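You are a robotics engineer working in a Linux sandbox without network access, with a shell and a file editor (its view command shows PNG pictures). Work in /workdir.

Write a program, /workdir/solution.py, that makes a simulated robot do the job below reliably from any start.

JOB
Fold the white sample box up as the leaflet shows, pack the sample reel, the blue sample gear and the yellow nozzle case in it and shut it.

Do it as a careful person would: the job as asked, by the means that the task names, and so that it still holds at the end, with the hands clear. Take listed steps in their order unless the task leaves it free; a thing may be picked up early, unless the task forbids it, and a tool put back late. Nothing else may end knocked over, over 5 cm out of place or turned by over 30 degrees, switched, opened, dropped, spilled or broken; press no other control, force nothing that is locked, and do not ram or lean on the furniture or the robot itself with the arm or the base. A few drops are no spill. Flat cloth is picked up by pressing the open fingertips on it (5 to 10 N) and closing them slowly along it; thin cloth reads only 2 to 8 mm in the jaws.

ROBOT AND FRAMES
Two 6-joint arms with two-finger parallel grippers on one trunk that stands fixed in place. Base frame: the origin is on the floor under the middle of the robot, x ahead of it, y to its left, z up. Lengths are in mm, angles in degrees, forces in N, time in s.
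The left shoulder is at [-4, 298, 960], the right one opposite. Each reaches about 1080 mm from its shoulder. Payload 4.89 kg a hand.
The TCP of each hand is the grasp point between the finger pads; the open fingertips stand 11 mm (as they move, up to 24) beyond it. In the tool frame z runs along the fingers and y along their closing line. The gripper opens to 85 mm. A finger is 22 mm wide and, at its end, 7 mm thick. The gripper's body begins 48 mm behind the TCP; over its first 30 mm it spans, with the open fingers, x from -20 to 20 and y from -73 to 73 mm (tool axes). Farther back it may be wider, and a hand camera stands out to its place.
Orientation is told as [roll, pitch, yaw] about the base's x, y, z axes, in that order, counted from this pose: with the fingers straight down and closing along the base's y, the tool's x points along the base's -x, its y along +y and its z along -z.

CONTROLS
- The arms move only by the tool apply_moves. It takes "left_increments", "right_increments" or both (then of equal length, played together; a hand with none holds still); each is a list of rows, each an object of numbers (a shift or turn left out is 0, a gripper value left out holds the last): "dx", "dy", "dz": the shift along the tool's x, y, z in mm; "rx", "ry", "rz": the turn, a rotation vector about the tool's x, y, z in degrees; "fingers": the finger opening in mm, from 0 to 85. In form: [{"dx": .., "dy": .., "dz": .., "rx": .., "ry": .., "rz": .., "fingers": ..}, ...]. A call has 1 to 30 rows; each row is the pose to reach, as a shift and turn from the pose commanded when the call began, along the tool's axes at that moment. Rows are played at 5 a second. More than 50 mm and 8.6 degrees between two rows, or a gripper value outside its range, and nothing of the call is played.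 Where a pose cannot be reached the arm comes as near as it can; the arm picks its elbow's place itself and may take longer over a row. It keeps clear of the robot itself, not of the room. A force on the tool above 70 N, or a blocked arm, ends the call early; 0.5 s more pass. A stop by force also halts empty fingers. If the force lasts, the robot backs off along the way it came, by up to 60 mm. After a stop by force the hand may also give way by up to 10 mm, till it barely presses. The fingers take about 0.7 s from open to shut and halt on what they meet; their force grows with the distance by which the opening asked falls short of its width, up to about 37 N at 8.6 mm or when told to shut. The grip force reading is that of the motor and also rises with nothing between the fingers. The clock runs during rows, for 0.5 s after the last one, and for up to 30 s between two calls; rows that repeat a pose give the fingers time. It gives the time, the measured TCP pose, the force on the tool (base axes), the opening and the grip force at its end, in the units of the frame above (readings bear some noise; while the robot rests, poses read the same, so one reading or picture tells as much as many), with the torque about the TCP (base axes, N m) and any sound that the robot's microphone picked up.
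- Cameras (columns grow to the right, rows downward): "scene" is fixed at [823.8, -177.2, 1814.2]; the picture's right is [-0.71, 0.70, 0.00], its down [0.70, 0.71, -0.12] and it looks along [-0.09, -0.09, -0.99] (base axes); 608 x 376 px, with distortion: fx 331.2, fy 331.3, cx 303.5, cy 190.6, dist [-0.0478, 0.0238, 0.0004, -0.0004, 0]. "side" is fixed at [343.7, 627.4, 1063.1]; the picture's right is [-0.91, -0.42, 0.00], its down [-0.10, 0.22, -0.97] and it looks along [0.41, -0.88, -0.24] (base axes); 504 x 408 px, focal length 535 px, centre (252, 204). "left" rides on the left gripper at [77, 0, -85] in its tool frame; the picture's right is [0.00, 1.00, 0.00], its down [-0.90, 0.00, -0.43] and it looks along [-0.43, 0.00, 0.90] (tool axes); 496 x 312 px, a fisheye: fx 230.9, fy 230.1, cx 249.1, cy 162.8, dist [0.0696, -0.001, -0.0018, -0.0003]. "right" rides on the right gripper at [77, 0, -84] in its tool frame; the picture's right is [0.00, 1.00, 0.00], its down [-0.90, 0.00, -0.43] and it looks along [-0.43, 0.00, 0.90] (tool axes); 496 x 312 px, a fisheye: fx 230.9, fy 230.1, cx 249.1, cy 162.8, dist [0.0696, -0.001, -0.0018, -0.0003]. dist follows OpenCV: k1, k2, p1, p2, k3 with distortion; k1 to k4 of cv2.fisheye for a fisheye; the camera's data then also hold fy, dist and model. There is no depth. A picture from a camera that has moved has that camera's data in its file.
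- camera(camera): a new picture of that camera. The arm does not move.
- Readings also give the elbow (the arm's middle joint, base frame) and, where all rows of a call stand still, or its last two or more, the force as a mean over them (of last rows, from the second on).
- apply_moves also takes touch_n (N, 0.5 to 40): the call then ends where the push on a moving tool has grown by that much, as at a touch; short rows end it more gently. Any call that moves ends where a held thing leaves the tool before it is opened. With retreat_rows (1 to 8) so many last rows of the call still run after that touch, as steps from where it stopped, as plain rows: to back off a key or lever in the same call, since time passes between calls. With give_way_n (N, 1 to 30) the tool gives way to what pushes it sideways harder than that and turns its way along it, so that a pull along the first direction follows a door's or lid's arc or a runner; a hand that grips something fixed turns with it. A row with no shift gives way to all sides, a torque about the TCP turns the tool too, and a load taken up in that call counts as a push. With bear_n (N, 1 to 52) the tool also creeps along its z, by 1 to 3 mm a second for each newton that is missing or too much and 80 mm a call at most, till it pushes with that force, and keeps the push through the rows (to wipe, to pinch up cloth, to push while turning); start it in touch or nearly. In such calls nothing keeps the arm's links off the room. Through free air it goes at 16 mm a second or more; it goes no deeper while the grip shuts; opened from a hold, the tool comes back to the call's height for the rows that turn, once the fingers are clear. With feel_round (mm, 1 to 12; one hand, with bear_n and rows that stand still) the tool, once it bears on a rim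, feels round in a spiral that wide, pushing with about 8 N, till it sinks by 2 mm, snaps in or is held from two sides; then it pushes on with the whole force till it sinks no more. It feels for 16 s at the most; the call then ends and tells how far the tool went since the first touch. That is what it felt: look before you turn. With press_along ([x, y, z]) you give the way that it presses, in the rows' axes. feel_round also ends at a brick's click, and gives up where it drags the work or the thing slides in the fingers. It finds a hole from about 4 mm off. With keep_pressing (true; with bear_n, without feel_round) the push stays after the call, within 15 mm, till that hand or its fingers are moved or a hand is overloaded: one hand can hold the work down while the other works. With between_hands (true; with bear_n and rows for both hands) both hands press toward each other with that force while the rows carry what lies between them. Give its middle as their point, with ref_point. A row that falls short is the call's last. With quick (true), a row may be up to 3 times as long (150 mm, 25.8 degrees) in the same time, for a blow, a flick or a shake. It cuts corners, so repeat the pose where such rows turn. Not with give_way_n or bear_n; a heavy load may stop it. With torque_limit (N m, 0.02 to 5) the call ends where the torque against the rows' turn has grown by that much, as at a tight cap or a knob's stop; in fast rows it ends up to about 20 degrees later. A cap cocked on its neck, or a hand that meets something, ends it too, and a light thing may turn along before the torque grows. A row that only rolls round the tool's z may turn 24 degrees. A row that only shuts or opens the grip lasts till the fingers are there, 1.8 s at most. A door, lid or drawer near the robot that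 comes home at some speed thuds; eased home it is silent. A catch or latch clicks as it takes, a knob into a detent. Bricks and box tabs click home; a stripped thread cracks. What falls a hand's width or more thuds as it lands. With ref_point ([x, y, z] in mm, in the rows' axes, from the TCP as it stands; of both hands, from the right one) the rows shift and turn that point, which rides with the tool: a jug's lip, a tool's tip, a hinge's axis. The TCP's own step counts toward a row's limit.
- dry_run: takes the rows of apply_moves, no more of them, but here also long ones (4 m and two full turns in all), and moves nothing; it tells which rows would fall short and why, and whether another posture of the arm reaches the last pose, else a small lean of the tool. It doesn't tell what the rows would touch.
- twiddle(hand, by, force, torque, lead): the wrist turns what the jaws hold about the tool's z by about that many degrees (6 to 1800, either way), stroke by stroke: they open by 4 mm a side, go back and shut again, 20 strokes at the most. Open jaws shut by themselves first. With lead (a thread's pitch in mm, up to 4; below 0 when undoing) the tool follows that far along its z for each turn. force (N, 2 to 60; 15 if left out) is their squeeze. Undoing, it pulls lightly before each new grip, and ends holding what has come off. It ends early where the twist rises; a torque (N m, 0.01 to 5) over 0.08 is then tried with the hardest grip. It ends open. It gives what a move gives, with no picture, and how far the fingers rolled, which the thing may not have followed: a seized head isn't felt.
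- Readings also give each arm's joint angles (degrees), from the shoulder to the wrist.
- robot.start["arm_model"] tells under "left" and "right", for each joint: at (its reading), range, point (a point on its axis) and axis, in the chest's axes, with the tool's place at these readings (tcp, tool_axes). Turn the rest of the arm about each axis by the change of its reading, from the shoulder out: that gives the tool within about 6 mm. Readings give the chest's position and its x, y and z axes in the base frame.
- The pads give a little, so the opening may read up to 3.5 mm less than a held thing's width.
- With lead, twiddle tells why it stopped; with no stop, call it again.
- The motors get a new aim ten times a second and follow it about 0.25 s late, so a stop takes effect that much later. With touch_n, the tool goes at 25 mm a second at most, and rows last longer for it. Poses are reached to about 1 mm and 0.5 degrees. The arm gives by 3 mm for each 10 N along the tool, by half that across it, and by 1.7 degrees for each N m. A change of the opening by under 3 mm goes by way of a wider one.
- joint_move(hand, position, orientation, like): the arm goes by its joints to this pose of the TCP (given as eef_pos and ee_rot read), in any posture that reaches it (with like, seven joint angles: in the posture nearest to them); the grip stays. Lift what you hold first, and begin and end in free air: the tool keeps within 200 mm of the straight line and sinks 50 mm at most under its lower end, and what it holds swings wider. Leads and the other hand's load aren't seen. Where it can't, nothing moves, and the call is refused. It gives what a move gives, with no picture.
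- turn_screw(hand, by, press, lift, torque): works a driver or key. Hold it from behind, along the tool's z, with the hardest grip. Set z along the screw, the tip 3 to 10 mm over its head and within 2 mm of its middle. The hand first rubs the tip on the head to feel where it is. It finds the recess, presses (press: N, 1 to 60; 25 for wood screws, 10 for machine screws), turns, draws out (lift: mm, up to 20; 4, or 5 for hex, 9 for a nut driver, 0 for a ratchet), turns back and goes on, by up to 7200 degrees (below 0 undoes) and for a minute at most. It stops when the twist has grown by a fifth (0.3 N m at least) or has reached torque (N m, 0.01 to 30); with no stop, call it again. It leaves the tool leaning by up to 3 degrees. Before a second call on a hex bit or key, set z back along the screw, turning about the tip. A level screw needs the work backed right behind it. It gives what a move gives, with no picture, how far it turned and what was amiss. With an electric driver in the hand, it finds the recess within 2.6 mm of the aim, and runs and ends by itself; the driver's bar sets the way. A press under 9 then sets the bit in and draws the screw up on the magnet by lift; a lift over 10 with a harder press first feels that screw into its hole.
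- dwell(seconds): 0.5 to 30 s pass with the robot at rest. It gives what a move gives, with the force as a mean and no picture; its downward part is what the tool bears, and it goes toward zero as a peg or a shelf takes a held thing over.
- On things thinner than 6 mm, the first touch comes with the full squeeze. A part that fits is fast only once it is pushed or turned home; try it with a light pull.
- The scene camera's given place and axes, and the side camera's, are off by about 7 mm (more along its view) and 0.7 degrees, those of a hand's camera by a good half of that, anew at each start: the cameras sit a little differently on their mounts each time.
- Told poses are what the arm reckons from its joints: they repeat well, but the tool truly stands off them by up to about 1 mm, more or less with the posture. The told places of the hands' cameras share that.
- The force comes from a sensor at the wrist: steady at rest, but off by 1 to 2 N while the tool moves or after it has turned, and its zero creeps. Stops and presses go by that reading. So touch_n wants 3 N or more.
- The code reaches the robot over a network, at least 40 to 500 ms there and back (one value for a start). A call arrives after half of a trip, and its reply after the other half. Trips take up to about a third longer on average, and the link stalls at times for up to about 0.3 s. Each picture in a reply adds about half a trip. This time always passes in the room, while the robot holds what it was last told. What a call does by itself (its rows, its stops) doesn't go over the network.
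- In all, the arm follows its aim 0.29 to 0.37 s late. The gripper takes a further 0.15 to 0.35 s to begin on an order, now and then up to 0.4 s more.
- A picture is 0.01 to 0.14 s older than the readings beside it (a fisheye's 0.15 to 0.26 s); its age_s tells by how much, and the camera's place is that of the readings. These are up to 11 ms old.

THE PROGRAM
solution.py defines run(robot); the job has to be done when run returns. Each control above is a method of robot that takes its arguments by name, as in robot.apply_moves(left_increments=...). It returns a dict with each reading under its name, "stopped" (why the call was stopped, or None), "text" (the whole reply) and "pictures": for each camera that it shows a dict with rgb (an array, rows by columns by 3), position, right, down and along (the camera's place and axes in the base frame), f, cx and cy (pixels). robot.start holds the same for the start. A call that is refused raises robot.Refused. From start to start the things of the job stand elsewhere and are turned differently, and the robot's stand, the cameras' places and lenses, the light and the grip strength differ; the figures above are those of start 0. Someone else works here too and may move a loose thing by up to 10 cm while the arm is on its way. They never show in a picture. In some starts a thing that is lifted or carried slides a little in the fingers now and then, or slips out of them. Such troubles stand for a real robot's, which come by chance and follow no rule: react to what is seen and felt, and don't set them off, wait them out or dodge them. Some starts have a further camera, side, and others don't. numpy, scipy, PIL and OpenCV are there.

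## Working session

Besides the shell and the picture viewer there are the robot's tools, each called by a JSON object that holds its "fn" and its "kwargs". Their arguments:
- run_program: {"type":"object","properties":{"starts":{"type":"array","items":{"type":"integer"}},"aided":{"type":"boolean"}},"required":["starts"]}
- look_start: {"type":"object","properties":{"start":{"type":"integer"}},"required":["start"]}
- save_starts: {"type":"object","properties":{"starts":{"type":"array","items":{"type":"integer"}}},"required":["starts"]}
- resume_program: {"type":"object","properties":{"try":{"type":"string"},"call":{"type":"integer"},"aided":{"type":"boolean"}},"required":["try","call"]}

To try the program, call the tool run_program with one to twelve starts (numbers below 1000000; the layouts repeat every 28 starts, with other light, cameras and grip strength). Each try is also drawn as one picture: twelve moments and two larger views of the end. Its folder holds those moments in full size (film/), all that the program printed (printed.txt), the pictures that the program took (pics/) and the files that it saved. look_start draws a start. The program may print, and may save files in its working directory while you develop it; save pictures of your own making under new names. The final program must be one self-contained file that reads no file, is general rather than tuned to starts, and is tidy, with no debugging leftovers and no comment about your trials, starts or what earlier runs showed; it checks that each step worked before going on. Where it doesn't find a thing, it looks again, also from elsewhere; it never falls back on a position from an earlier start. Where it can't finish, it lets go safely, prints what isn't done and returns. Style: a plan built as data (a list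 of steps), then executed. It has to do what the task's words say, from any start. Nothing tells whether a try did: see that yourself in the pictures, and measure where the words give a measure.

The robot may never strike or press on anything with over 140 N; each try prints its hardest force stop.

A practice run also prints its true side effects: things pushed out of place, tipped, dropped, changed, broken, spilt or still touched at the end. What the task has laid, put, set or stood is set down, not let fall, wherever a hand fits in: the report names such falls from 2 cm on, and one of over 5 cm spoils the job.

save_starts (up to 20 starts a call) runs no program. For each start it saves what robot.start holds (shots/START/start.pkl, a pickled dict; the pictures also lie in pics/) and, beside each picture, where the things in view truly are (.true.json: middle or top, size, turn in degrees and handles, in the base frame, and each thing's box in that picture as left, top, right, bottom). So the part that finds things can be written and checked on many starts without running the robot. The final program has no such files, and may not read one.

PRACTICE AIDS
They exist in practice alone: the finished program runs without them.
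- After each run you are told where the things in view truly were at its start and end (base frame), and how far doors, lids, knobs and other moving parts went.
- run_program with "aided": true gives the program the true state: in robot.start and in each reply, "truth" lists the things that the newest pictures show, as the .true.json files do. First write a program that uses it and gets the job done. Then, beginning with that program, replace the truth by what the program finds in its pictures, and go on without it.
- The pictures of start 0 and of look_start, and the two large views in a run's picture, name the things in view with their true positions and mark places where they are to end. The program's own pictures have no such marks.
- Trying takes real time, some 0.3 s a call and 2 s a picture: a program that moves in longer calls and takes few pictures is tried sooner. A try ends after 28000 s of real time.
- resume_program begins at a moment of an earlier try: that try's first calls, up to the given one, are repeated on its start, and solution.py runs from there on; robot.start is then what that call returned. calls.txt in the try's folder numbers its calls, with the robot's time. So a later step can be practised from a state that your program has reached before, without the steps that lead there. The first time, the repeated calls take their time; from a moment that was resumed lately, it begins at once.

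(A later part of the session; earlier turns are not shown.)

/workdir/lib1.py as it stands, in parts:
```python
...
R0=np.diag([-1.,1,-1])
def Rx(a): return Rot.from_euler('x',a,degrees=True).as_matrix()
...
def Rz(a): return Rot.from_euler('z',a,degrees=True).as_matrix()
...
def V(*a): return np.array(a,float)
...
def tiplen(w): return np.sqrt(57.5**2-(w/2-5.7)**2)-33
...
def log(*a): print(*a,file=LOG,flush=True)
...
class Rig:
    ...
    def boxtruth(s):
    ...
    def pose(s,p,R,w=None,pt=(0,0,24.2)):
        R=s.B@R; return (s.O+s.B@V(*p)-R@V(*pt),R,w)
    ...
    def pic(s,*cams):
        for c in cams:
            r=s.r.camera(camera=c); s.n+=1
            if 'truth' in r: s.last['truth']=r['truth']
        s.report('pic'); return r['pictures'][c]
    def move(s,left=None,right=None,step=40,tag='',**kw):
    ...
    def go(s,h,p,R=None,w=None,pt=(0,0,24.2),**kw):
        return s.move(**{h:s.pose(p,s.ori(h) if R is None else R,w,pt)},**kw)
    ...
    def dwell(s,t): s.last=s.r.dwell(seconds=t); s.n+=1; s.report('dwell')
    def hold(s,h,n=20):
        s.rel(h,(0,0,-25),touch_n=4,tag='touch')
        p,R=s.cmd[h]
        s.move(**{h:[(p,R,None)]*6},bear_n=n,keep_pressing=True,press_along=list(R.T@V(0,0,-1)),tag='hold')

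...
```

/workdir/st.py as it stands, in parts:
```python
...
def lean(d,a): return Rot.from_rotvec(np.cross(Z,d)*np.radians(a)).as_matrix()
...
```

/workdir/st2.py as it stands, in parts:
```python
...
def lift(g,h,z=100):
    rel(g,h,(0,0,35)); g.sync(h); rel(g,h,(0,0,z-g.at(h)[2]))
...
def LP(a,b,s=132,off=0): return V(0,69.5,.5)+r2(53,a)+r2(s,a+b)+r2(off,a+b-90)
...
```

```bash
cd /workdir && ./ll 45 | sed 's/ R \[.*| / /; s/LS=.. RS=..//;s/LF=.. RF=..//; s/WT=.. IW=..//' | cut -c1-160; ./pv side 6 200
```

```text
/workdir/runs/026_start12/
[5] pic t=402.5 L [635.9, 311.5, 849.4] F[0.3, 6.4, 2.0] w0.0  LB=84 RB=84  LW=101 RW=101 FL=102 [655.0, -16.0, 741.0] 2.0 0 stops so far: 3, the hardest at 95 
box [655.  -16.4 740. ] 2.43
[6]  t=404.5 L [-5.2, 328.1, 109.3] F[1.0, 5.4, 1.3] w0.0   LB=84 RB=84 FW=90  FL=102 [655.0, -18.0, 741.0] 2.0 0 stops so far: 3, the hardest at 95 N
[7]  t=405.9 L [-5.2, 328.1, 109.3] F[0.8, 6.5, 1.9] w0.0   LB=84 RB=84 FW=90  FL=102 [655.0, -18.0, 741.0] 2.0 0 stops so far: 3, the hardest at 95 N
[8] touch t=407.3 L [-5.2, 328.1, 109.3] F[0.8, 6.4, 1.2] w0.0   LB=84 RB=84 FW=90  FL=102 [655.0, -18.0, 741.0] 2.0 0 stops so far: 3, the hardest at 95 N stop
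[9] hold t=409.3 L [-5.9, 328.0, 109.8] F[1.3, 6.3, 1.7] w0.0   LB=84 RB=84 FW=90  FL=102 [655.0, -18.0, 741.0] 2.0 0 stops so far: 3, the hardest at 95 N
box [655.  -17.6 740. ] 2.47
[10]  t=412.9 L [0.1, 248.9, 32.9] F[0.2, -0.2, 2.0] w30.0   FW=90  LW=101 RW=101 FL=102 [655.0, -18.0, 741.0] 2.0 0 stops so far: 3, the hardest at 95 N
[11]  t=415.1 L [0.0, 248.3, 32.1] F[0.5, -1.0, 0.2] w1.9   FW=90  LW=101 RW=101 FL=101 [655.0, -18.0, 741.0] 2.0 0 stops so far: 3, the hardest at 95 N
[12]  t=417.9 L [-0.1, 190.4, 154.7] F[1.2, -1.6, -2.2] w1.9   LB=86 RB=86 FW=90  LID=8 FL=72 [656.0, -18.0, 741.0] 2.0 0 stops so far: 3, the hardest at 95 N
[13] dwell t=422.7 L [-0.0, 190.3, 154.6] F[2.7, -1.3, -2.0] w1.9   LB=86 RB=86 FW=90  LID=8 FL=72 [656.0, -17.0, 741.0] 2.0 0 stops so far: 3, the hardest at 9
[14]  t=424.5 L [0.3, 190.8, 155.2] F[0.7, 0.6, 1.0] w30.0   LB=85 RB=85 FW=90  BW=9 FL=83 [656.0, -17.0, 741.0] 2.0 0 stops so far: 3, the hardest at 95 N
[15]  t=426.4 L [1.4, 172.4, 189.9] F[0.8, -0.1, 1.0] w30.0   LB=85 RB=85 FW=90  BW=9 FL=83 [656.0, -17.0, 741.0] 2.0 0 stops so far: 3, the hardest at 95 N
[16]  t=427.3 L [1.0, 172.5, 190.8] F[1.1, 0.1, 0.7] w30.0   LB=85 RB=85 FW=90  BW=9 FL=83 [656.0, -17.0, 741.0] 2.0 0 stops so far: 3, the hardest at 95 N
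[17]  t=431.1 L [1.0, 331.2, 170.8] F[-0.8, -2.8, -2.7] w0.0   LB=85 RB=85 FW=90  BW=9 FL=83 [656.0, -17.0, 741.0] 2.0 0 stops so far: 3, the hardest at 95 N
[19] pic t=431.1 L [1.0, 331.2, 170.8] F[-0.8, -2.8, -2.7] w0.0   LB=85 RB=85 FW=90  BW=9 FL=83 [656.0, -17.0, 741.0] 2.0 0 stops so far: 3, the hardest at 95 N
E1 19
[20]  t=433.6 L [0.9, 238.9, 18.8] F[1.8, 1.3, -2.6] w0.0   LB=86 RB=86 FW=90  LID=-52 FL=122 [657.0, -19.0, 741.0] 2.0 0 stops so far: 3, the hardest at 95 N
[21]  t=436.5 L [1.9, 165.6, 140.5] F[-1.9, 9.3, 8.9] w0.0   RB=112 FW=90  BW=91 LID=-48 FL=115 [657.0, -19.0, 741.0] 2.0 0 stops so far: 3, the hardest at 95 N
[22]  t=438.5 L [1.9, 70.7, 183.4] F[-7.5, -3.3, 40.4] w0.0   RB=92 FW=90  BW=90 FL=130 [658.0, -19.0, 741.0] 2.0 0 stops so far: 3, the hardest at 95 N
[23] dwell t=447.1 L [2.5, 70.4, 183.2] F[-3.2, -4.3, 39.2] w0.0   RB=90 FW=90  BW=90 FL=130 [658.0, -19.0, 741.0] 2.0 0 stops so far: 3, the hardest at 95 N
[24] pic t=447.1 L [2.5, 70.4, 183.2] F[-3.2, -4.3, 39.2] w0.0   RB=90 FW=90  BW=90 FL=130 [658.0, -19.0, 741.0] 2.0 0 stops so far: 3, the hardest at 95 N
[25]  t=448.9 L [1.2, 43.9, 158.8] F[-0.5, -3.6, 1.3] w0.0   LB=109 RB=109 FW=90  LID=66 FL=103 [658.0, -19.0, 741.0] 2.0 0 stops so far: 3, the hardest at 95 N
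[26]  t=450.1 L [1.5, 43.7, 158.7] F[-1.0, -4.7, 1.8] w0.0   LB=110 RB=110 FW=90  LID=66 FL=103 [659.0, -19.0, 741.0] 2.0 0 stops so far: 3, the hardest at 95 N
[27]  t=451.6 L [1.7, 43.8, 158.5] F[-0.8, -3.9, 1.4] w0.0   FW=90  LID=66 LW=101 RW=101 FL=103 [659.0, -19.0, 741.0] 2.0 0 stops so far: 3, the hardest at 95 N
[28]  t=453.0 L [1.8, 43.5, 158.3] F[-0.1, -3.4, 0.9] w0.0  LB=111 FW=90  BW=51 LID=67 LW=102 RW=102 FL=103 [659.0, -19.0, 741.0] 2.0 0 stops so far: 3, the har
[29]  t=454.4 L [1.7, 43.7, 158.2] F[-1.4, -5.3, 1.4] w0.0   FW=90  LID=67 LW=102 RW=102 FL=103 [659.0, -19.0, 741.0] 2.0 0 stops so far: 3, the hardest at 95 N
[30]  t=455.7 L [1.7, 17.6, 144.7] F[-1.5, -3.5, 0.5] w0.0   FW=90  LID=76 LW=116 RW=116 FL=103 [659.0, -19.0, 741.0] 2.0 0 stops so far: 3, the hardest at 95 N
[31]  t=458.0 L [1.4, -3.9, 125.0] F[0.2, -4.3, -2.0] w0.0   FW=90  LID=86 LW=122 RW=122 FL=103 [659.0, -19.0, 741.0] 2.0 0 stops so far: 3, the hardest at 95 N
[32] pic t=458.0 L [1.4, -3.9, 125.0] F[0.2, -4.3, -2.0] w0.0   FW=90  LID=86 LW=122 RW=122 FL=103 [659.0, -19.0, 741.0] 2.0 0 stops so far: 3, the hardest at 9
[33]  t=459.8 L [0.1, -22.6, 103.1] F[-0.3, -4.8, -0.9] w0.0   FW=90  LID=92 LW=120 RW=120 FL=102 [659.0, -18.0, 741.0] 1.0 0 stops so far: 3, the hardest at 95
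CLEAR  1 [  -0. -144.  190.]
[34]  t=461.2 L [0.5, -29.4, 88.3] F[-0.5, -5.0, -0.5] w0.0   FW=90  LID=96 LW=117 RW=117 FL=102 [659.0, -17.0, 741.0] 2.0 0 stops so far: 3, the hardest at 95 
CLEAR  -9 [  -0. -146.  182.]
[35]  t=462.6 L [0.7, -33.8, 72.2] F[0.4, -4.4, -0.3] w0.0   FW=90  LID=102 LW=111 RW=111 FL=102 [659.0, -17.0, 741.0] 2.0 0 stops so far: 3, the hardest at 95 
CLEAR  -16 [  -0. -141.  165.]
[36]  t=463.8 L [0.8, -36.1, 62.5] F[-0.8, -6.4, 4.0] w0.0   FW=90  LID=105 LW=131 RW=131 FL=102 [660.0, -17.0, 741.0] 2.0 0 stops so far: 3, the hardest at 95 
CLEAR  -19 [  -0. -141.  162.]
[37]  t=464.8 L [0.8, -37.0, 59.6] F[-3.0, -3.7, 12.6] w0.0   FW=90  LID=106 LW=146 RW=146 FL=102 [660.0, -17.0, 741.0] 2.0 0 stops so far: 3, the hardest at 95
[38] dwell t=473.5 L [1.2, -38.2, 58.9] F[-2.0, -6.1, 11.5] w0.0   FW=90  LID=105 LW=147 RW=147 FL=102 [660.0, -17.0, 741.0] 1.0 0 stops so far: 3, the hardest 
[39] pic t=473.5 L [1.2, -38.2, 58.9] F[-2.0, -6.1, 11.5] w0.0   FW=90  LID=105 LW=147 RW=147 FL=102 [660.0, -17.0, 741.0] 1.0 0 stops so far: 3, the hardest at
CLEAR  -14 [  -0. -141.  166.]
[40]  t=476.5 L [0.4, -35.6, 152.3] F[-0.8, -5.6, -1.9] w0.0   FW=90  LID=66 LW=102 RW=102 FL=102 [660.0, -15.0, 741.0] 2.0 0 stops so far: 3, the hardest at 95
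[41] dwell t=480.1 L [0.4, -35.7, 152.1] F[-1.7, -4.8, -2.2] w0.0   FW=90  LID=66 LW=102 RW=102 FL=102 [660.0, -15.0, 741.0] 2.0 0 stops so far: 3, the hardest 
[42] pic t=480.1 L [0.4, -35.7, 152.1] F[-1.7, -4.8, -2.2] w0.0   FW=90  LID=66 LW=102 RW=102 FL=102 [660.0, -15.0, 741.0] 2.0 0 stops so far: 3, the hardest at
```

View /workdir/v/a.png

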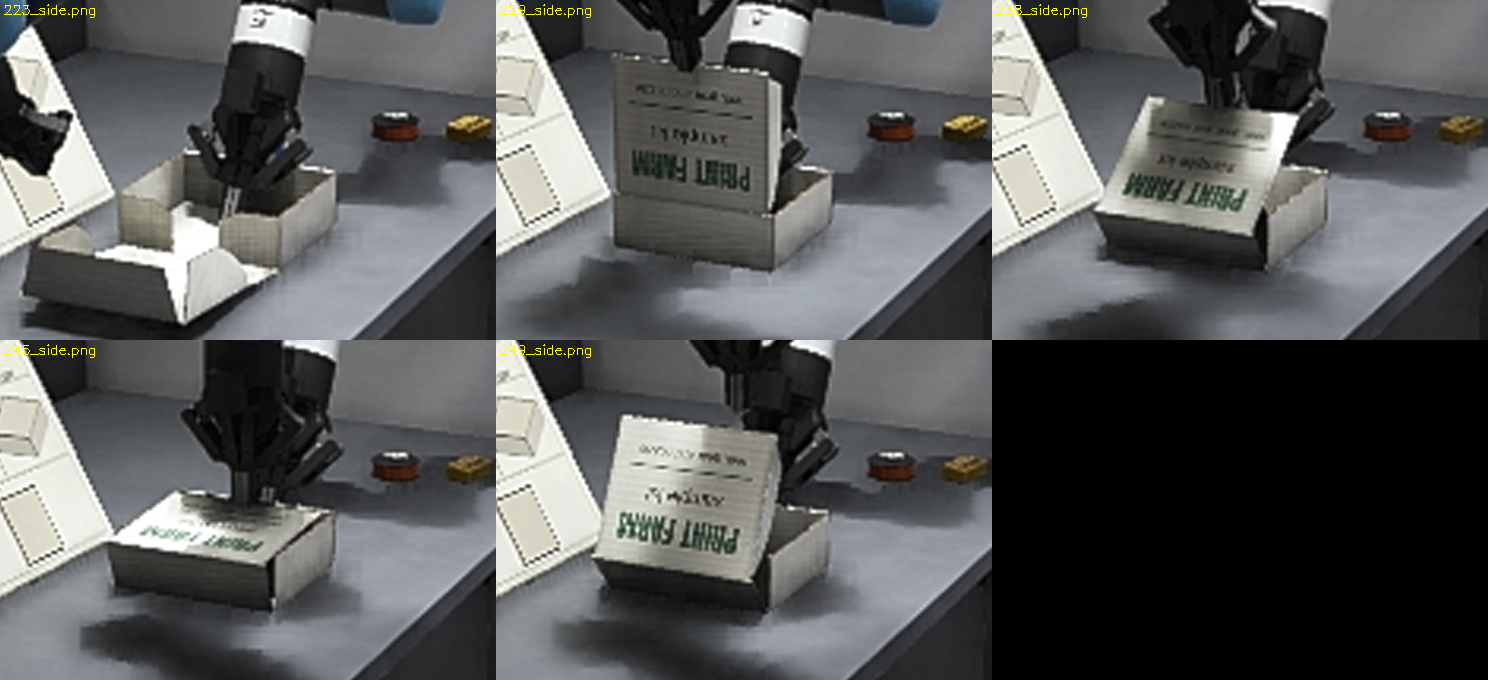

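```bash
cd /workdir
sed -i "s/extra=\[l for l in L\['text'\].split('\\\\n') if not l.startswith((/extra=[l for l in L['text'].split('\\\\n') if not l.startswith(('stops so',/" lib1.py
cat >> st2.py <<'E'
def PL(g,a,b,l,s=112,off=1): return g.pose(LP(a,b,s,off),lean(Y,l)@Rz(-90)@R0,0,(-11,0,24.2))
def E1(g):
    g.boxtruth(); lift(g,'right',110); g.pic('scene'); g.boxtruth()
    F=V(0,-70,0)
    def P(t,w,z=28): return g.pose(F+Rx(t)@V(0,3,z),Rx(t)@R0,w)
    g.move(right=[P(0,30,110)]); g.move(right=[P(0,30)]); g.move(right=[P(0,0)]*4)
    g.move(left=PL(g,10,0,55,190))
    g.move(right=[P(t,0) for t in range(4,21,4)]); g.pic('side')
    g.move(left=PL(g,14,0,55,100),step=20)
    g.move(left=[PL(g,a,0,55,s) for a,s in zip(np.linspace(16,35,5),np.linspace(102,112,5))],right=[P(t,0) for t in (16,12,8,4,0)]); g.pic('side')
    g.move(left=[PL(g,a,8,55) for a in range(40,91,5)]); g.dwell(8); g.pic('side')
    g.move(left=[PL(g,a,0,55) for a in range(85,29,-5)]); g.pic('side')
    g.move(right=[P(0,30)]*3); lift(g,'right',110); g.pic('scene')
def E2(g):
    g.boxtruth(); R=lean(-Y,40)@Rz(90)@R0; pt=(-4,0,tiplen(50))
    g.go('right',(0,-110,100),R,50,pt); g.go('right',(0,-71.5,56),R,50,pt)
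    g.move(left=[PL(g,a,3,55) for a in range(35,86,5)])
    g.move(left=[PL(g,86,0,42,27)],step=10); g.move(left=[PL(g,90,0,42,27)]); g.pic('side')
    for b in (15,30,45,60,70,80,90,100):
        g.move(left=[PL(g,92,c,42-c*.5,27) for c in (b-7,b)])
        if b in (45,80): g.pic('side')
    g.go('right',(0,-90,80),pt=pt); g.go('right',(0,-45,75),pt=(11,0,tiplen(50))); g.hold('right',10)
    g.dwell(10); g.pic('side')
    lift(g,'left',150); g.pic('side'); lift(g,'right',150); g.dwell(3); g.pic('side')
E
cat > solution.py <<'E'
import sys,os
sys.path.insert(0,'/workdir')
from st2 import *
def run(robot):
    g=Rig(robot); E1(g); log('E1',g.n); E2(g)
E
```

```text
(no output)
```

{"fn": "resume_program", "kwargs": {"try": "025_start12", "call": 166, "aided": true}}

```text
start 12: the program ran to its end; ended at 483 s after 50 calls; force stops 0; side effects: none; picture: runs/027_start12/film.png
truly, at the start (base frame, mm): white sample box middle [642.0, -18.0, 741.0], turned 4.0 degrees; sample reel middle [638.0, -388.0, 749.0], turned 19.0 degrees; white sample box inside top [642.0, -16.0, 742.0], turned 4.0 degrees; blue sample gear middle [738.0, -288.0, 748.0], turned -67.0 degrees; yellow nozzle case middle [559.0, -415.0, 748.0], turned 78.0 degrees; white sample box left back ear middle [529.0, 71.0, 741.0], turned to 0.0 degrees (shut 90.0, open 0.0); white sample box left side middle [534.0, -24.0, 741.0], turned to -0.0 degrees (shut 90.0, open 0.0); white sample box back wall middle [635.0, 78.0, 741.0], turned to -0.0 degrees (shut 90.0, open 0.0); white sample box left lid wing middle [532.0, 168.0, 741.0], turned to 0.0 degrees (shut 90.0, open 0.0); white sample box lid middle [630.0, 171.0, 741.0], turned to 0.0 degrees (shut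 90.0, open 0.0); white sample box left front ear middle [541.0, -121.0, 741.0], turned to -0.0 degrees (shut 90.0, open 0.0); white sample box front wall middle [648.0, -114.0, 741.0], turned to -0.0 degrees (shut 90.0, open 0.0); white sample box right back ear middle [743.0, 85.0, 741.0], turned to 0.0 degrees (shut 90.0, open 0.0); white sample box right side middle [749.0, -11.0, 741.0], turned to -0.0 degrees (shut 90.0, open 0.0); white sample box wall top middle [650.0, -142.0, 741.0], turned to -0.0 degrees (shut 90.0, open 0.0); white sample box right lid wing middle [727.0, 181.0, 741.0], turned to 0.0 degrees (shut 90.0, open 0.0)
truly, at the end (base frame, mm): white sample box middle [649.0, -28.0, 741.0], turned 2.0 degrees; sample reel middle [638.0, -388.0, 749.0], turned 19.0 degrees; white sample box inside top [649.0, -27.0, 742.0], turned 2.0 degrees; blue sample gear middle [738.0, -288.0, 748.0], turned -67.0 degrees; yellow nozzle case middle [559.0, -415.0, 748.0], turned 78.0 degrees; white sample box lid flap middle [650.0, -69.0, 850.0], turned to 102.2 degrees (shut 90.0, open 0.0); white sample box lid middle [648.0, -7.0, 832.0], turned to 60.2 degrees (shut 90.0, open 0.0); white sample box wall top middle [651.0, -96.0, 794.0], turned to 84.9 degrees (shut 90.0, open 0.0); white sample box right lid wing middle [722.0, -18.0, 818.0], turned to 100.8 degrees (shut 90.0, open 0.0); white sample box left lid wing middle [575.0, -24.0, 818.0], turned to 100.8 degrees (shut 90.0, open 0.0); white sample box inner wall middle [651.0, -93.0, 768.0], turned to 94.3 degrees (shut 90.0, open 0.0); white sample box front wall middle [651.0, -98.0, 768.0], turned to 89.5 degrees (shut 90.0, open 0.0); white sample box back wall middle [646.0, 44.0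, 767.0], turned to 84.0 degrees (shut 90.0, open 0.0); white sample box right side middle [730.0, -25.0, 768.0], turned to 89.6 degrees (shut 90.0, open 0.0); white sample box left side middle [568.0, -31.0, 768.0], turned to 89.6 degrees (shut 90.0, open 0.0); box leaflet middle [914.0, 145.0, 873.0], turned -92.0 degrees
truly, parts that move: white sample box left back ear turns from 90 (shut) to 0 (open) degrees: 0 at the start, 0 to 90.4 on the way, 89.3 at the end; white sample box left side turns from 90 (shut) to 0 (open) degrees: -0 at the start, -0 to 89.6 on the way, 89.6 at the end; white sample box back wall turns from 90 (shut) to 0 (open) degrees: -0 at the start, -2.4 to 90.5 on the way, 84 at the end; white sample box left lid wing turns from 90 (shut) to 0 (open) degrees: 0 at the start, 0 to 103.3 on the way, 100.8 at the end; white sample box lid turns from 90 (shut) to 0 (open) degrees: 0 at the start, -0.8 to 93.9 on the way, 60.2 at the end; white sample box left front ear turns from 90 (shut) to 0 (open) degrees: -0 at the start, -0 to -0 on the way, -0 at the end; white sample box front wall turns from 90 (shut) to 0 (open) degrees: -0 at the start, -0 to 90.4 on the way, 89.5 at the end; white sample box right back ear turns from 90 (shut) to 0 (open) degrees: 0 at the start, 0 to 90.4 on the way, 89.3 at the end
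```

```bash
cd /workdir && ./ll 45 | sed 's/ R \[.*| / /; s/LS=.. RS=..//;s/LF=.. RF=..//; s/WT=.. IW=..//; s/ t=[0-9.]*//; s/w0.0//' | cut -c1-150; ./pv side 9 200
```

```text
/workdir/runs/027_start12/
[8]  L [1.1, 316.4, 32.8] F[-0.6, 5.2, 0.1]   LB=84 RB=84 FW=90  BW=-2 LID=-1 LW=101 RW=101 FL=102 [649.0, -23.0, 765.0] 3.0 20
[9] pic L [1.1, 316.4, 32.8] F[-0.6, 5.2, 0.1]   LB=84 RB=84 FW=90  BW=-2 LID=-1 LW=101 RW=101 FL=102 [649.0, -23.0, 765.0] 3.0 20
[10]  L [1.3, 225.6, 27.7] F[-0.5, 5.0, 0.2]   LB=84 RB=84 FW=90  BW=-2 LID=-1 LW=101 RW=101 FL=102 [648.0, -23.0, 765.0] 3.0 20
[11]  L [1.5, 212.9, 85.6] F[-1.2, 4.8, 0.3]   LB=84 RB=84 FW=90  LID=11 LW=101 RW=101 FL=102 [649.0, -19.0, 743.0] 2.0 1
[12] pic L [1.5, 212.9, 85.6] F[-1.2, 4.8, 0.3]   LB=84 RB=84 FW=90  LID=11 LW=101 RW=101 FL=102 [649.0, -19.0, 743.0] 2.0 1
[13]  L [1.6, 62.3, 155.8] F[0.1, 5.0, 1.1]   RB=90 FW=90  BW=88 LID=10 LW=101 RW=101 FL=102 [649.0, -19.0, 742.0] 3.0 1
[14] dwell L [1.4, 62.1, 155.7] F[-0.3, 4.5, 0.6]   RB=90 FW=90  BW=89 LID=8 LW=101 RW=101 FL=102 [649.0, -19.0, 742.0] 3.0 1
[15] pic L [1.4, 62.1, 155.7] F[-0.3, 4.5, 0.6]   RB=90 FW=90  BW=89 LID=8 LW=101 RW=101 FL=102 [649.0, -19.0, 742.0] 3.0 1
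[16]  L [1.3, 220.6, 74.3] F[-0.9, 4.6, 0.7]   LB=86 RB=86 FW=90  LW=101 RW=101 FL=102 [648.0, -19.0, 741.0] 3.0 0
[17] pic L [1.3, 220.6, 74.3] F[-0.9, 4.6, 0.7]   LB=86 RB=86 FW=90  LW=101 RW=101 FL=102 [648.0, -19.0, 741.0] 3.0 0
[18]  L [1.3, 220.4, 74.3] F[-0.5, 4.7, 0.6]   LB=86 RB=86 FW=90  LW=101 RW=101 FL=102 [648.0, -19.0, 741.0] 3.0 0
[19]  L [1.4, 220.5, 74.3] F[-1.1, 4.5, 0.7]   LB=86 RB=86 FW=90  LW=101 RW=101 FL=102 [648.0, -19.0, 741.0] 3.0 0
[20]  L [1.4, 220.4, 74.3] F[-1.1, 4.1, 0.4]   RB=86 FW=90  BW=40 LW=101 RW=101 FL=102 [648.0, -19.0, 741.0] 3.0 0
[21] pic L [1.4, 220.4, 74.3] F[-1.1, 4.1, 0.4]   LB=86 RB=86 FW=90 IW=94 BW=40 LW=101 RW=101 FL=102 [648.0, -19.0, 741.0] 3.0 0
E1 21
box [648.  -18.6 740. ] 2.47
[22]  L [1.5, 219.6, 74.3] F[-0.7, 4.4, 0.1]   LB=86 RB=86 FW=90 IW=94 BW=40 LW=101 RW=101 FL=102 [648.0, -19.0, 741.0] 3.0 0
[23]  L [1.4, 219.5, 74.3] F[-1.0, 4.3, 0.4]   LB=86 RB=86 FW=90 IW=94 BW=40 LW=101 RW=101 FL=102 [648.0, -19.0, 741.0] 3.0 0
[24]  L [1.2, 86.1, 156.5] F[-1.1, 4.9, 0.3]   LB=89 RB=89 FW=90 IW=94 BW=81 LID=5 LW=101 RW=101 FL=102 [649.0, -25.0, 741.0] 2.0 0
[25]  L [1.4, 84.7, 72.9] F[-1.4, 5.7, 1.5]   LB=89 RB=89 FW=90 IW=94 BW=79 LID=4 LW=101 RW=101 FL=102 [649.0, -25.0, 741.0] 2.0 0
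[26]  L [1.9, 79.7, 73.3] F[-1.3, 6.5, 0.8]   LB=89 RB=89 FW=90 IW=94 BW=83 LID=4 LW=101 RW=101 FL=102 [649.0, -25.0, 741.0] 2.0 0
[27] pic L [1.9, 79.7, 73.3] F[-1.3, 6.5, 0.8]   LB=89 RB=89 FW=90 IW=94 BW=83 LID=4 LW=101 RW=101 FL=102 [649.0, -25.0, 741.0] 2.0 0
[28]  L [1.3, 71.2, 73.5] F[-0.6, 6.3, 1.2]   LB=90 RB=90 FW=90 IW=94 BW=90 LID=4 LW=101 RW=101 FL=102 [649.0, -26.0, 741.0] 2.0 0
[29]  L [1.4, 65.8, 72.5] F[0.1, 8.5, 1.6]   LB=90 RB=90 FW=90 IW=94 BW=90 LID=12 LW=101 RW=101 FL=102 [649.0, -27.0, 741.0] 2.0 0
[30]  L [2.0, 60.4, 70.2] F[1.0, 8.4, 4.5]   LB=90 RB=90 FW=90 IW=94 BW=90 LID=28 LW=101 RW=101 FL=102 [649.0, -27.0, 741.0] 2.0 0
[31] pic L [2.0, 60.4, 70.2] F[1.0, 8.4, 4.5]   LB=90 RB=90 FW=90 IW=94 BW=90 LID=28 LW=101 RW=101 FL=102 [649.0, -27.0, 741.0] 2.0 0
[32]  L [1.9, 56.3, 65.7] F[1.3, 7.8, 3.5]   LB=90 RB=90 FW=90 IW=94 BW=90 LID=48 LW=101 RW=101 FL=102 [649.0, -27.0, 741.0] 2.0 0
[33]  L [1.9, 54.8, 62.5] F[1.8, 7.1, 5.7]   LB=90 RB=90 FW=90 IW=94 BW=90 LID=59 LW=101 RW=101 FL=102 [649.0, -27.0, 741.0] 2.0 0
[34]  L [1.7, 53.7, 62.3] F[-0.9, 10.6, 9.4]   LB=90 RB=90 FW=90 IW=94 BW=90 LID=64 LW=101 RW=101 FL=103 [649.0, -27.0, 741.0] 2.0 0
[35] pic L [1.7, 53.7, 62.3] F[-0.9, 10.6, 9.4]   LB=90 RB=90 FW=90 BW=90 LID=64 LW=101 RW=101 FL=103 [649.0, -27.0, 741.0] 2.0 0
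[36]  L [1.9, 53.6, 62.6] F[-2.0, 12.7, 20.6]   LB=90 RB=90 FW=90 BW=90 LID=64 LW=101 RW=101 FL=103 [649.0, -27.0, 741.0] 2.0 0
[37]  L [2.1, 53.5, 63.2] F[-2.7, 12.6, 28.8]   LB=90 RB=90 FW=90 BW=90 LID=64 LW=101 RW=101 FL=103 [649.0, -27.0, 741.0] 2.0 0
[38]  L [1.8, 52.3, 54.2] F[0.1, 6.5, 10.5]   LB=90 RB=90 FW=90 BW=90 LID=94 LW=101 RW=101 FL=105 [649.0, -27.0, 741.0] 2.0 0
[39]  L [1.9, 52.2, 54.2] F[0.2, 7.0, 10.1]   LB=90 RB=90 FW=90 BW=90 LID=94 LW=101 RW=101 FL=105 [649.0, -27.0, 741.0] 2.0 0
[40] touch L [1.9, 52.2, 54.2] F[0.1, 5.7, 10.1]   LB=90 RB=90 FW=90 BW=90 LID=94 LW=101 RW=101 FL=105 [649.0, -27.0, 741.0] 2.0 0
[41] hold L [2.1, 52.0, 54.1] F[1.4, 5.5, 8.7]   LB=90 RB=90 FW=90 BW=90 LID=94 LW=101 RW=101 FL=106 [649.0, -27.0, 741.0] 2.0 0
[42] dwell L [2.2, 51.9, 54.1] F[1.6, 5.3, 8.6]   LB=90 RB=90 FW=90 BW=90 LID=94 LW=103 RW=103 FL=107 [649.0, -27.0, 741.0] 2.0 0
[43] pic L [2.2, 51.9, 54.1] F[1.6, 5.3, 8.6]   LB=90 RB=90 FW=90 IW=94 BW=90 LID=94 LW=103 RW=103 FL=107 [649.0, -27.0, 741.0] 2.0 0
[44]  L [1.5, 53.7, 85.4] F[1.7, 6.0, 1.4]   LB=90 RB=90 FW=90 IW=94 BW=90 LID=94 LW=103 RW=103 FL=107 [649.0, -27.0, 741.0] 2.0 0
[45]  L [1.8, 53.1, 150.2] F[1.0, 5.7, 1.0]   LB=90 RB=90 FW=90 IW=94 BW=90 LID=94 LW=103 RW=103 FL=107 [649.0, -27.0, 741.0] 2.0 0
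[46] pic L [1.8, 53.1, 150.2] F[1.0, 5.7, 1.0]   LB=90 RB=90 FW=90 IW=94 BW=90 LID=94 LW=103 RW=103 FL=107 [649.0, -27.0, 741.0] 2.0 0
[47]  L [1.7, 53.1, 150.1] F[0.9, 5.5, 1.9]   LB=90 RB=90 FW=90 IW=94 BW=87 LID=81 LW=101 RW=101 FL=102 [649.0, -28.0, 741.0] 2.0 0
[48]  L [1.8, 53.1, 150.1] F[0.1, 5.7, 1.4]   LB=89 RB=89 FW=90 IW=94 BW=84 LID=60 LW=101 RW=101 FL=102 [649.0, -28.0, 741.0] 2.0 0
[49] dwell L [1.7, 53.1, 150.2] F[0.2, 5.7, 1.7]   LB=89 RB=89 FW=90 IW=94 BW=84 LID=60 LW=101 RW=101 FL=102 [649.0, -28.0, 741.0] 2.0 0
[50] pic L [1.7, 53.1, 150.2] F[0.2, 5.7, 1.7]   LB=89 RB=89 FW=90 IW=94 BW=84 LID=60 LW=101 RW=101 FL=102 [649.0, -28.0, 741.0] 2.0 0
```

View /workdir/v/a.png

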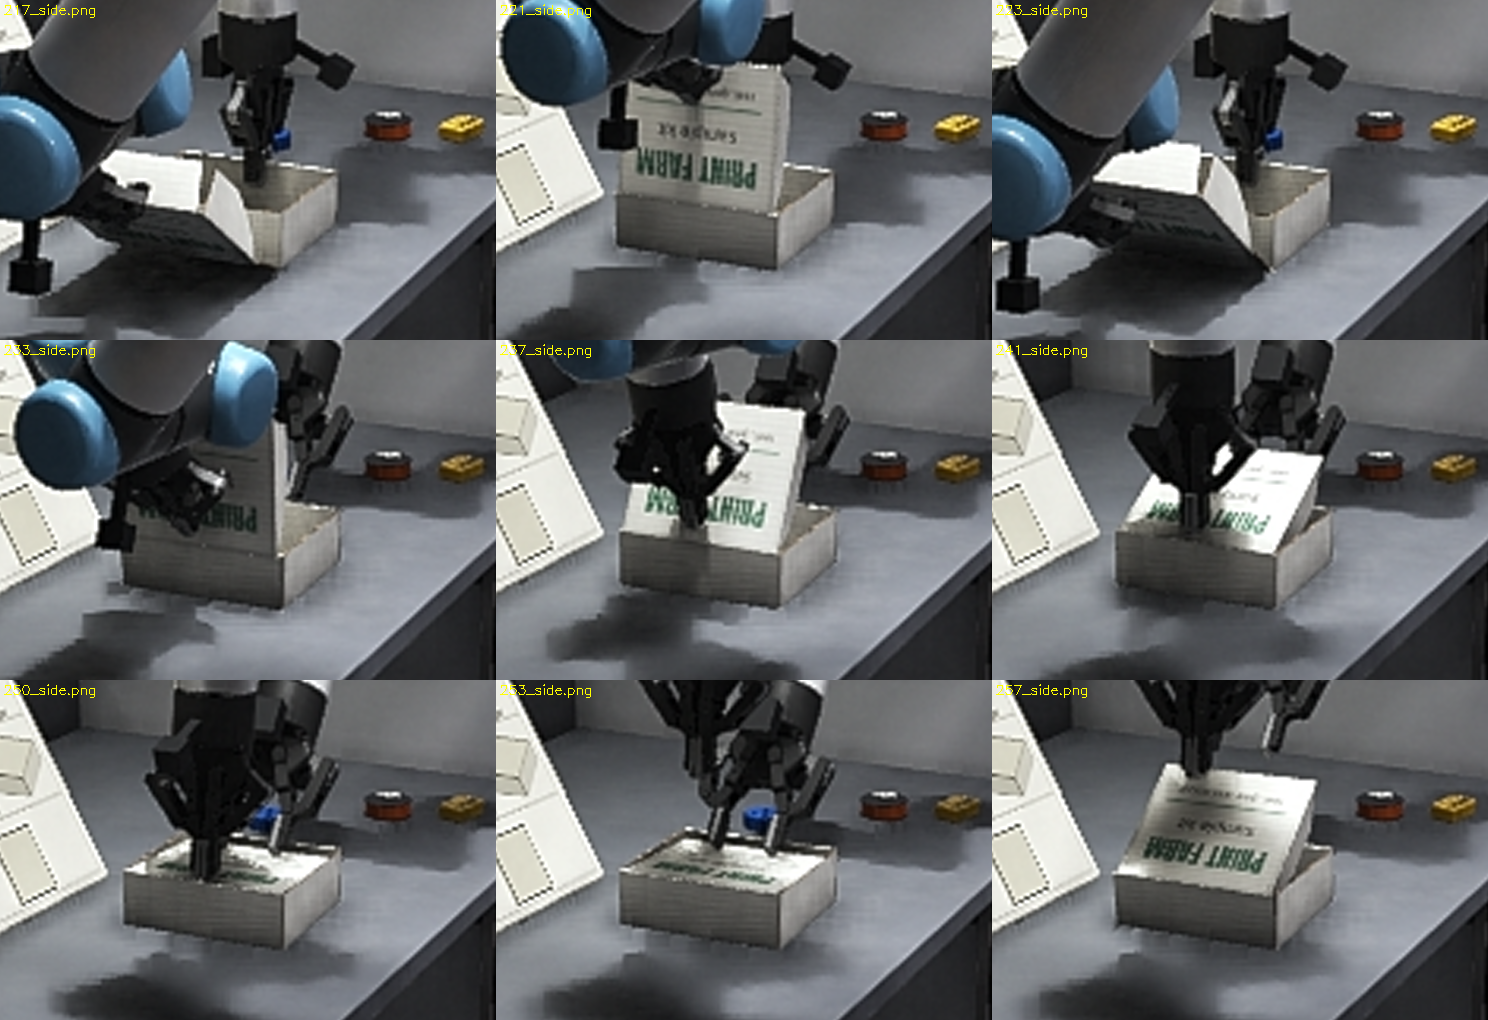

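```bash
cd /workdir; ls; cat solution.py
```

```text
__pycache__
camlib.py
kin.py
lib0.py
lib1.py
ll
mont.py
pics
pv
runs
shots
solution.py
st.py
st2.py
start0
v
import sys,os
sys.path.insert(0,'/workdir')
from st2 import *
def run(robot):
    g=Rig(robot); E1(g); log('E1',g.n); E2(g)
```

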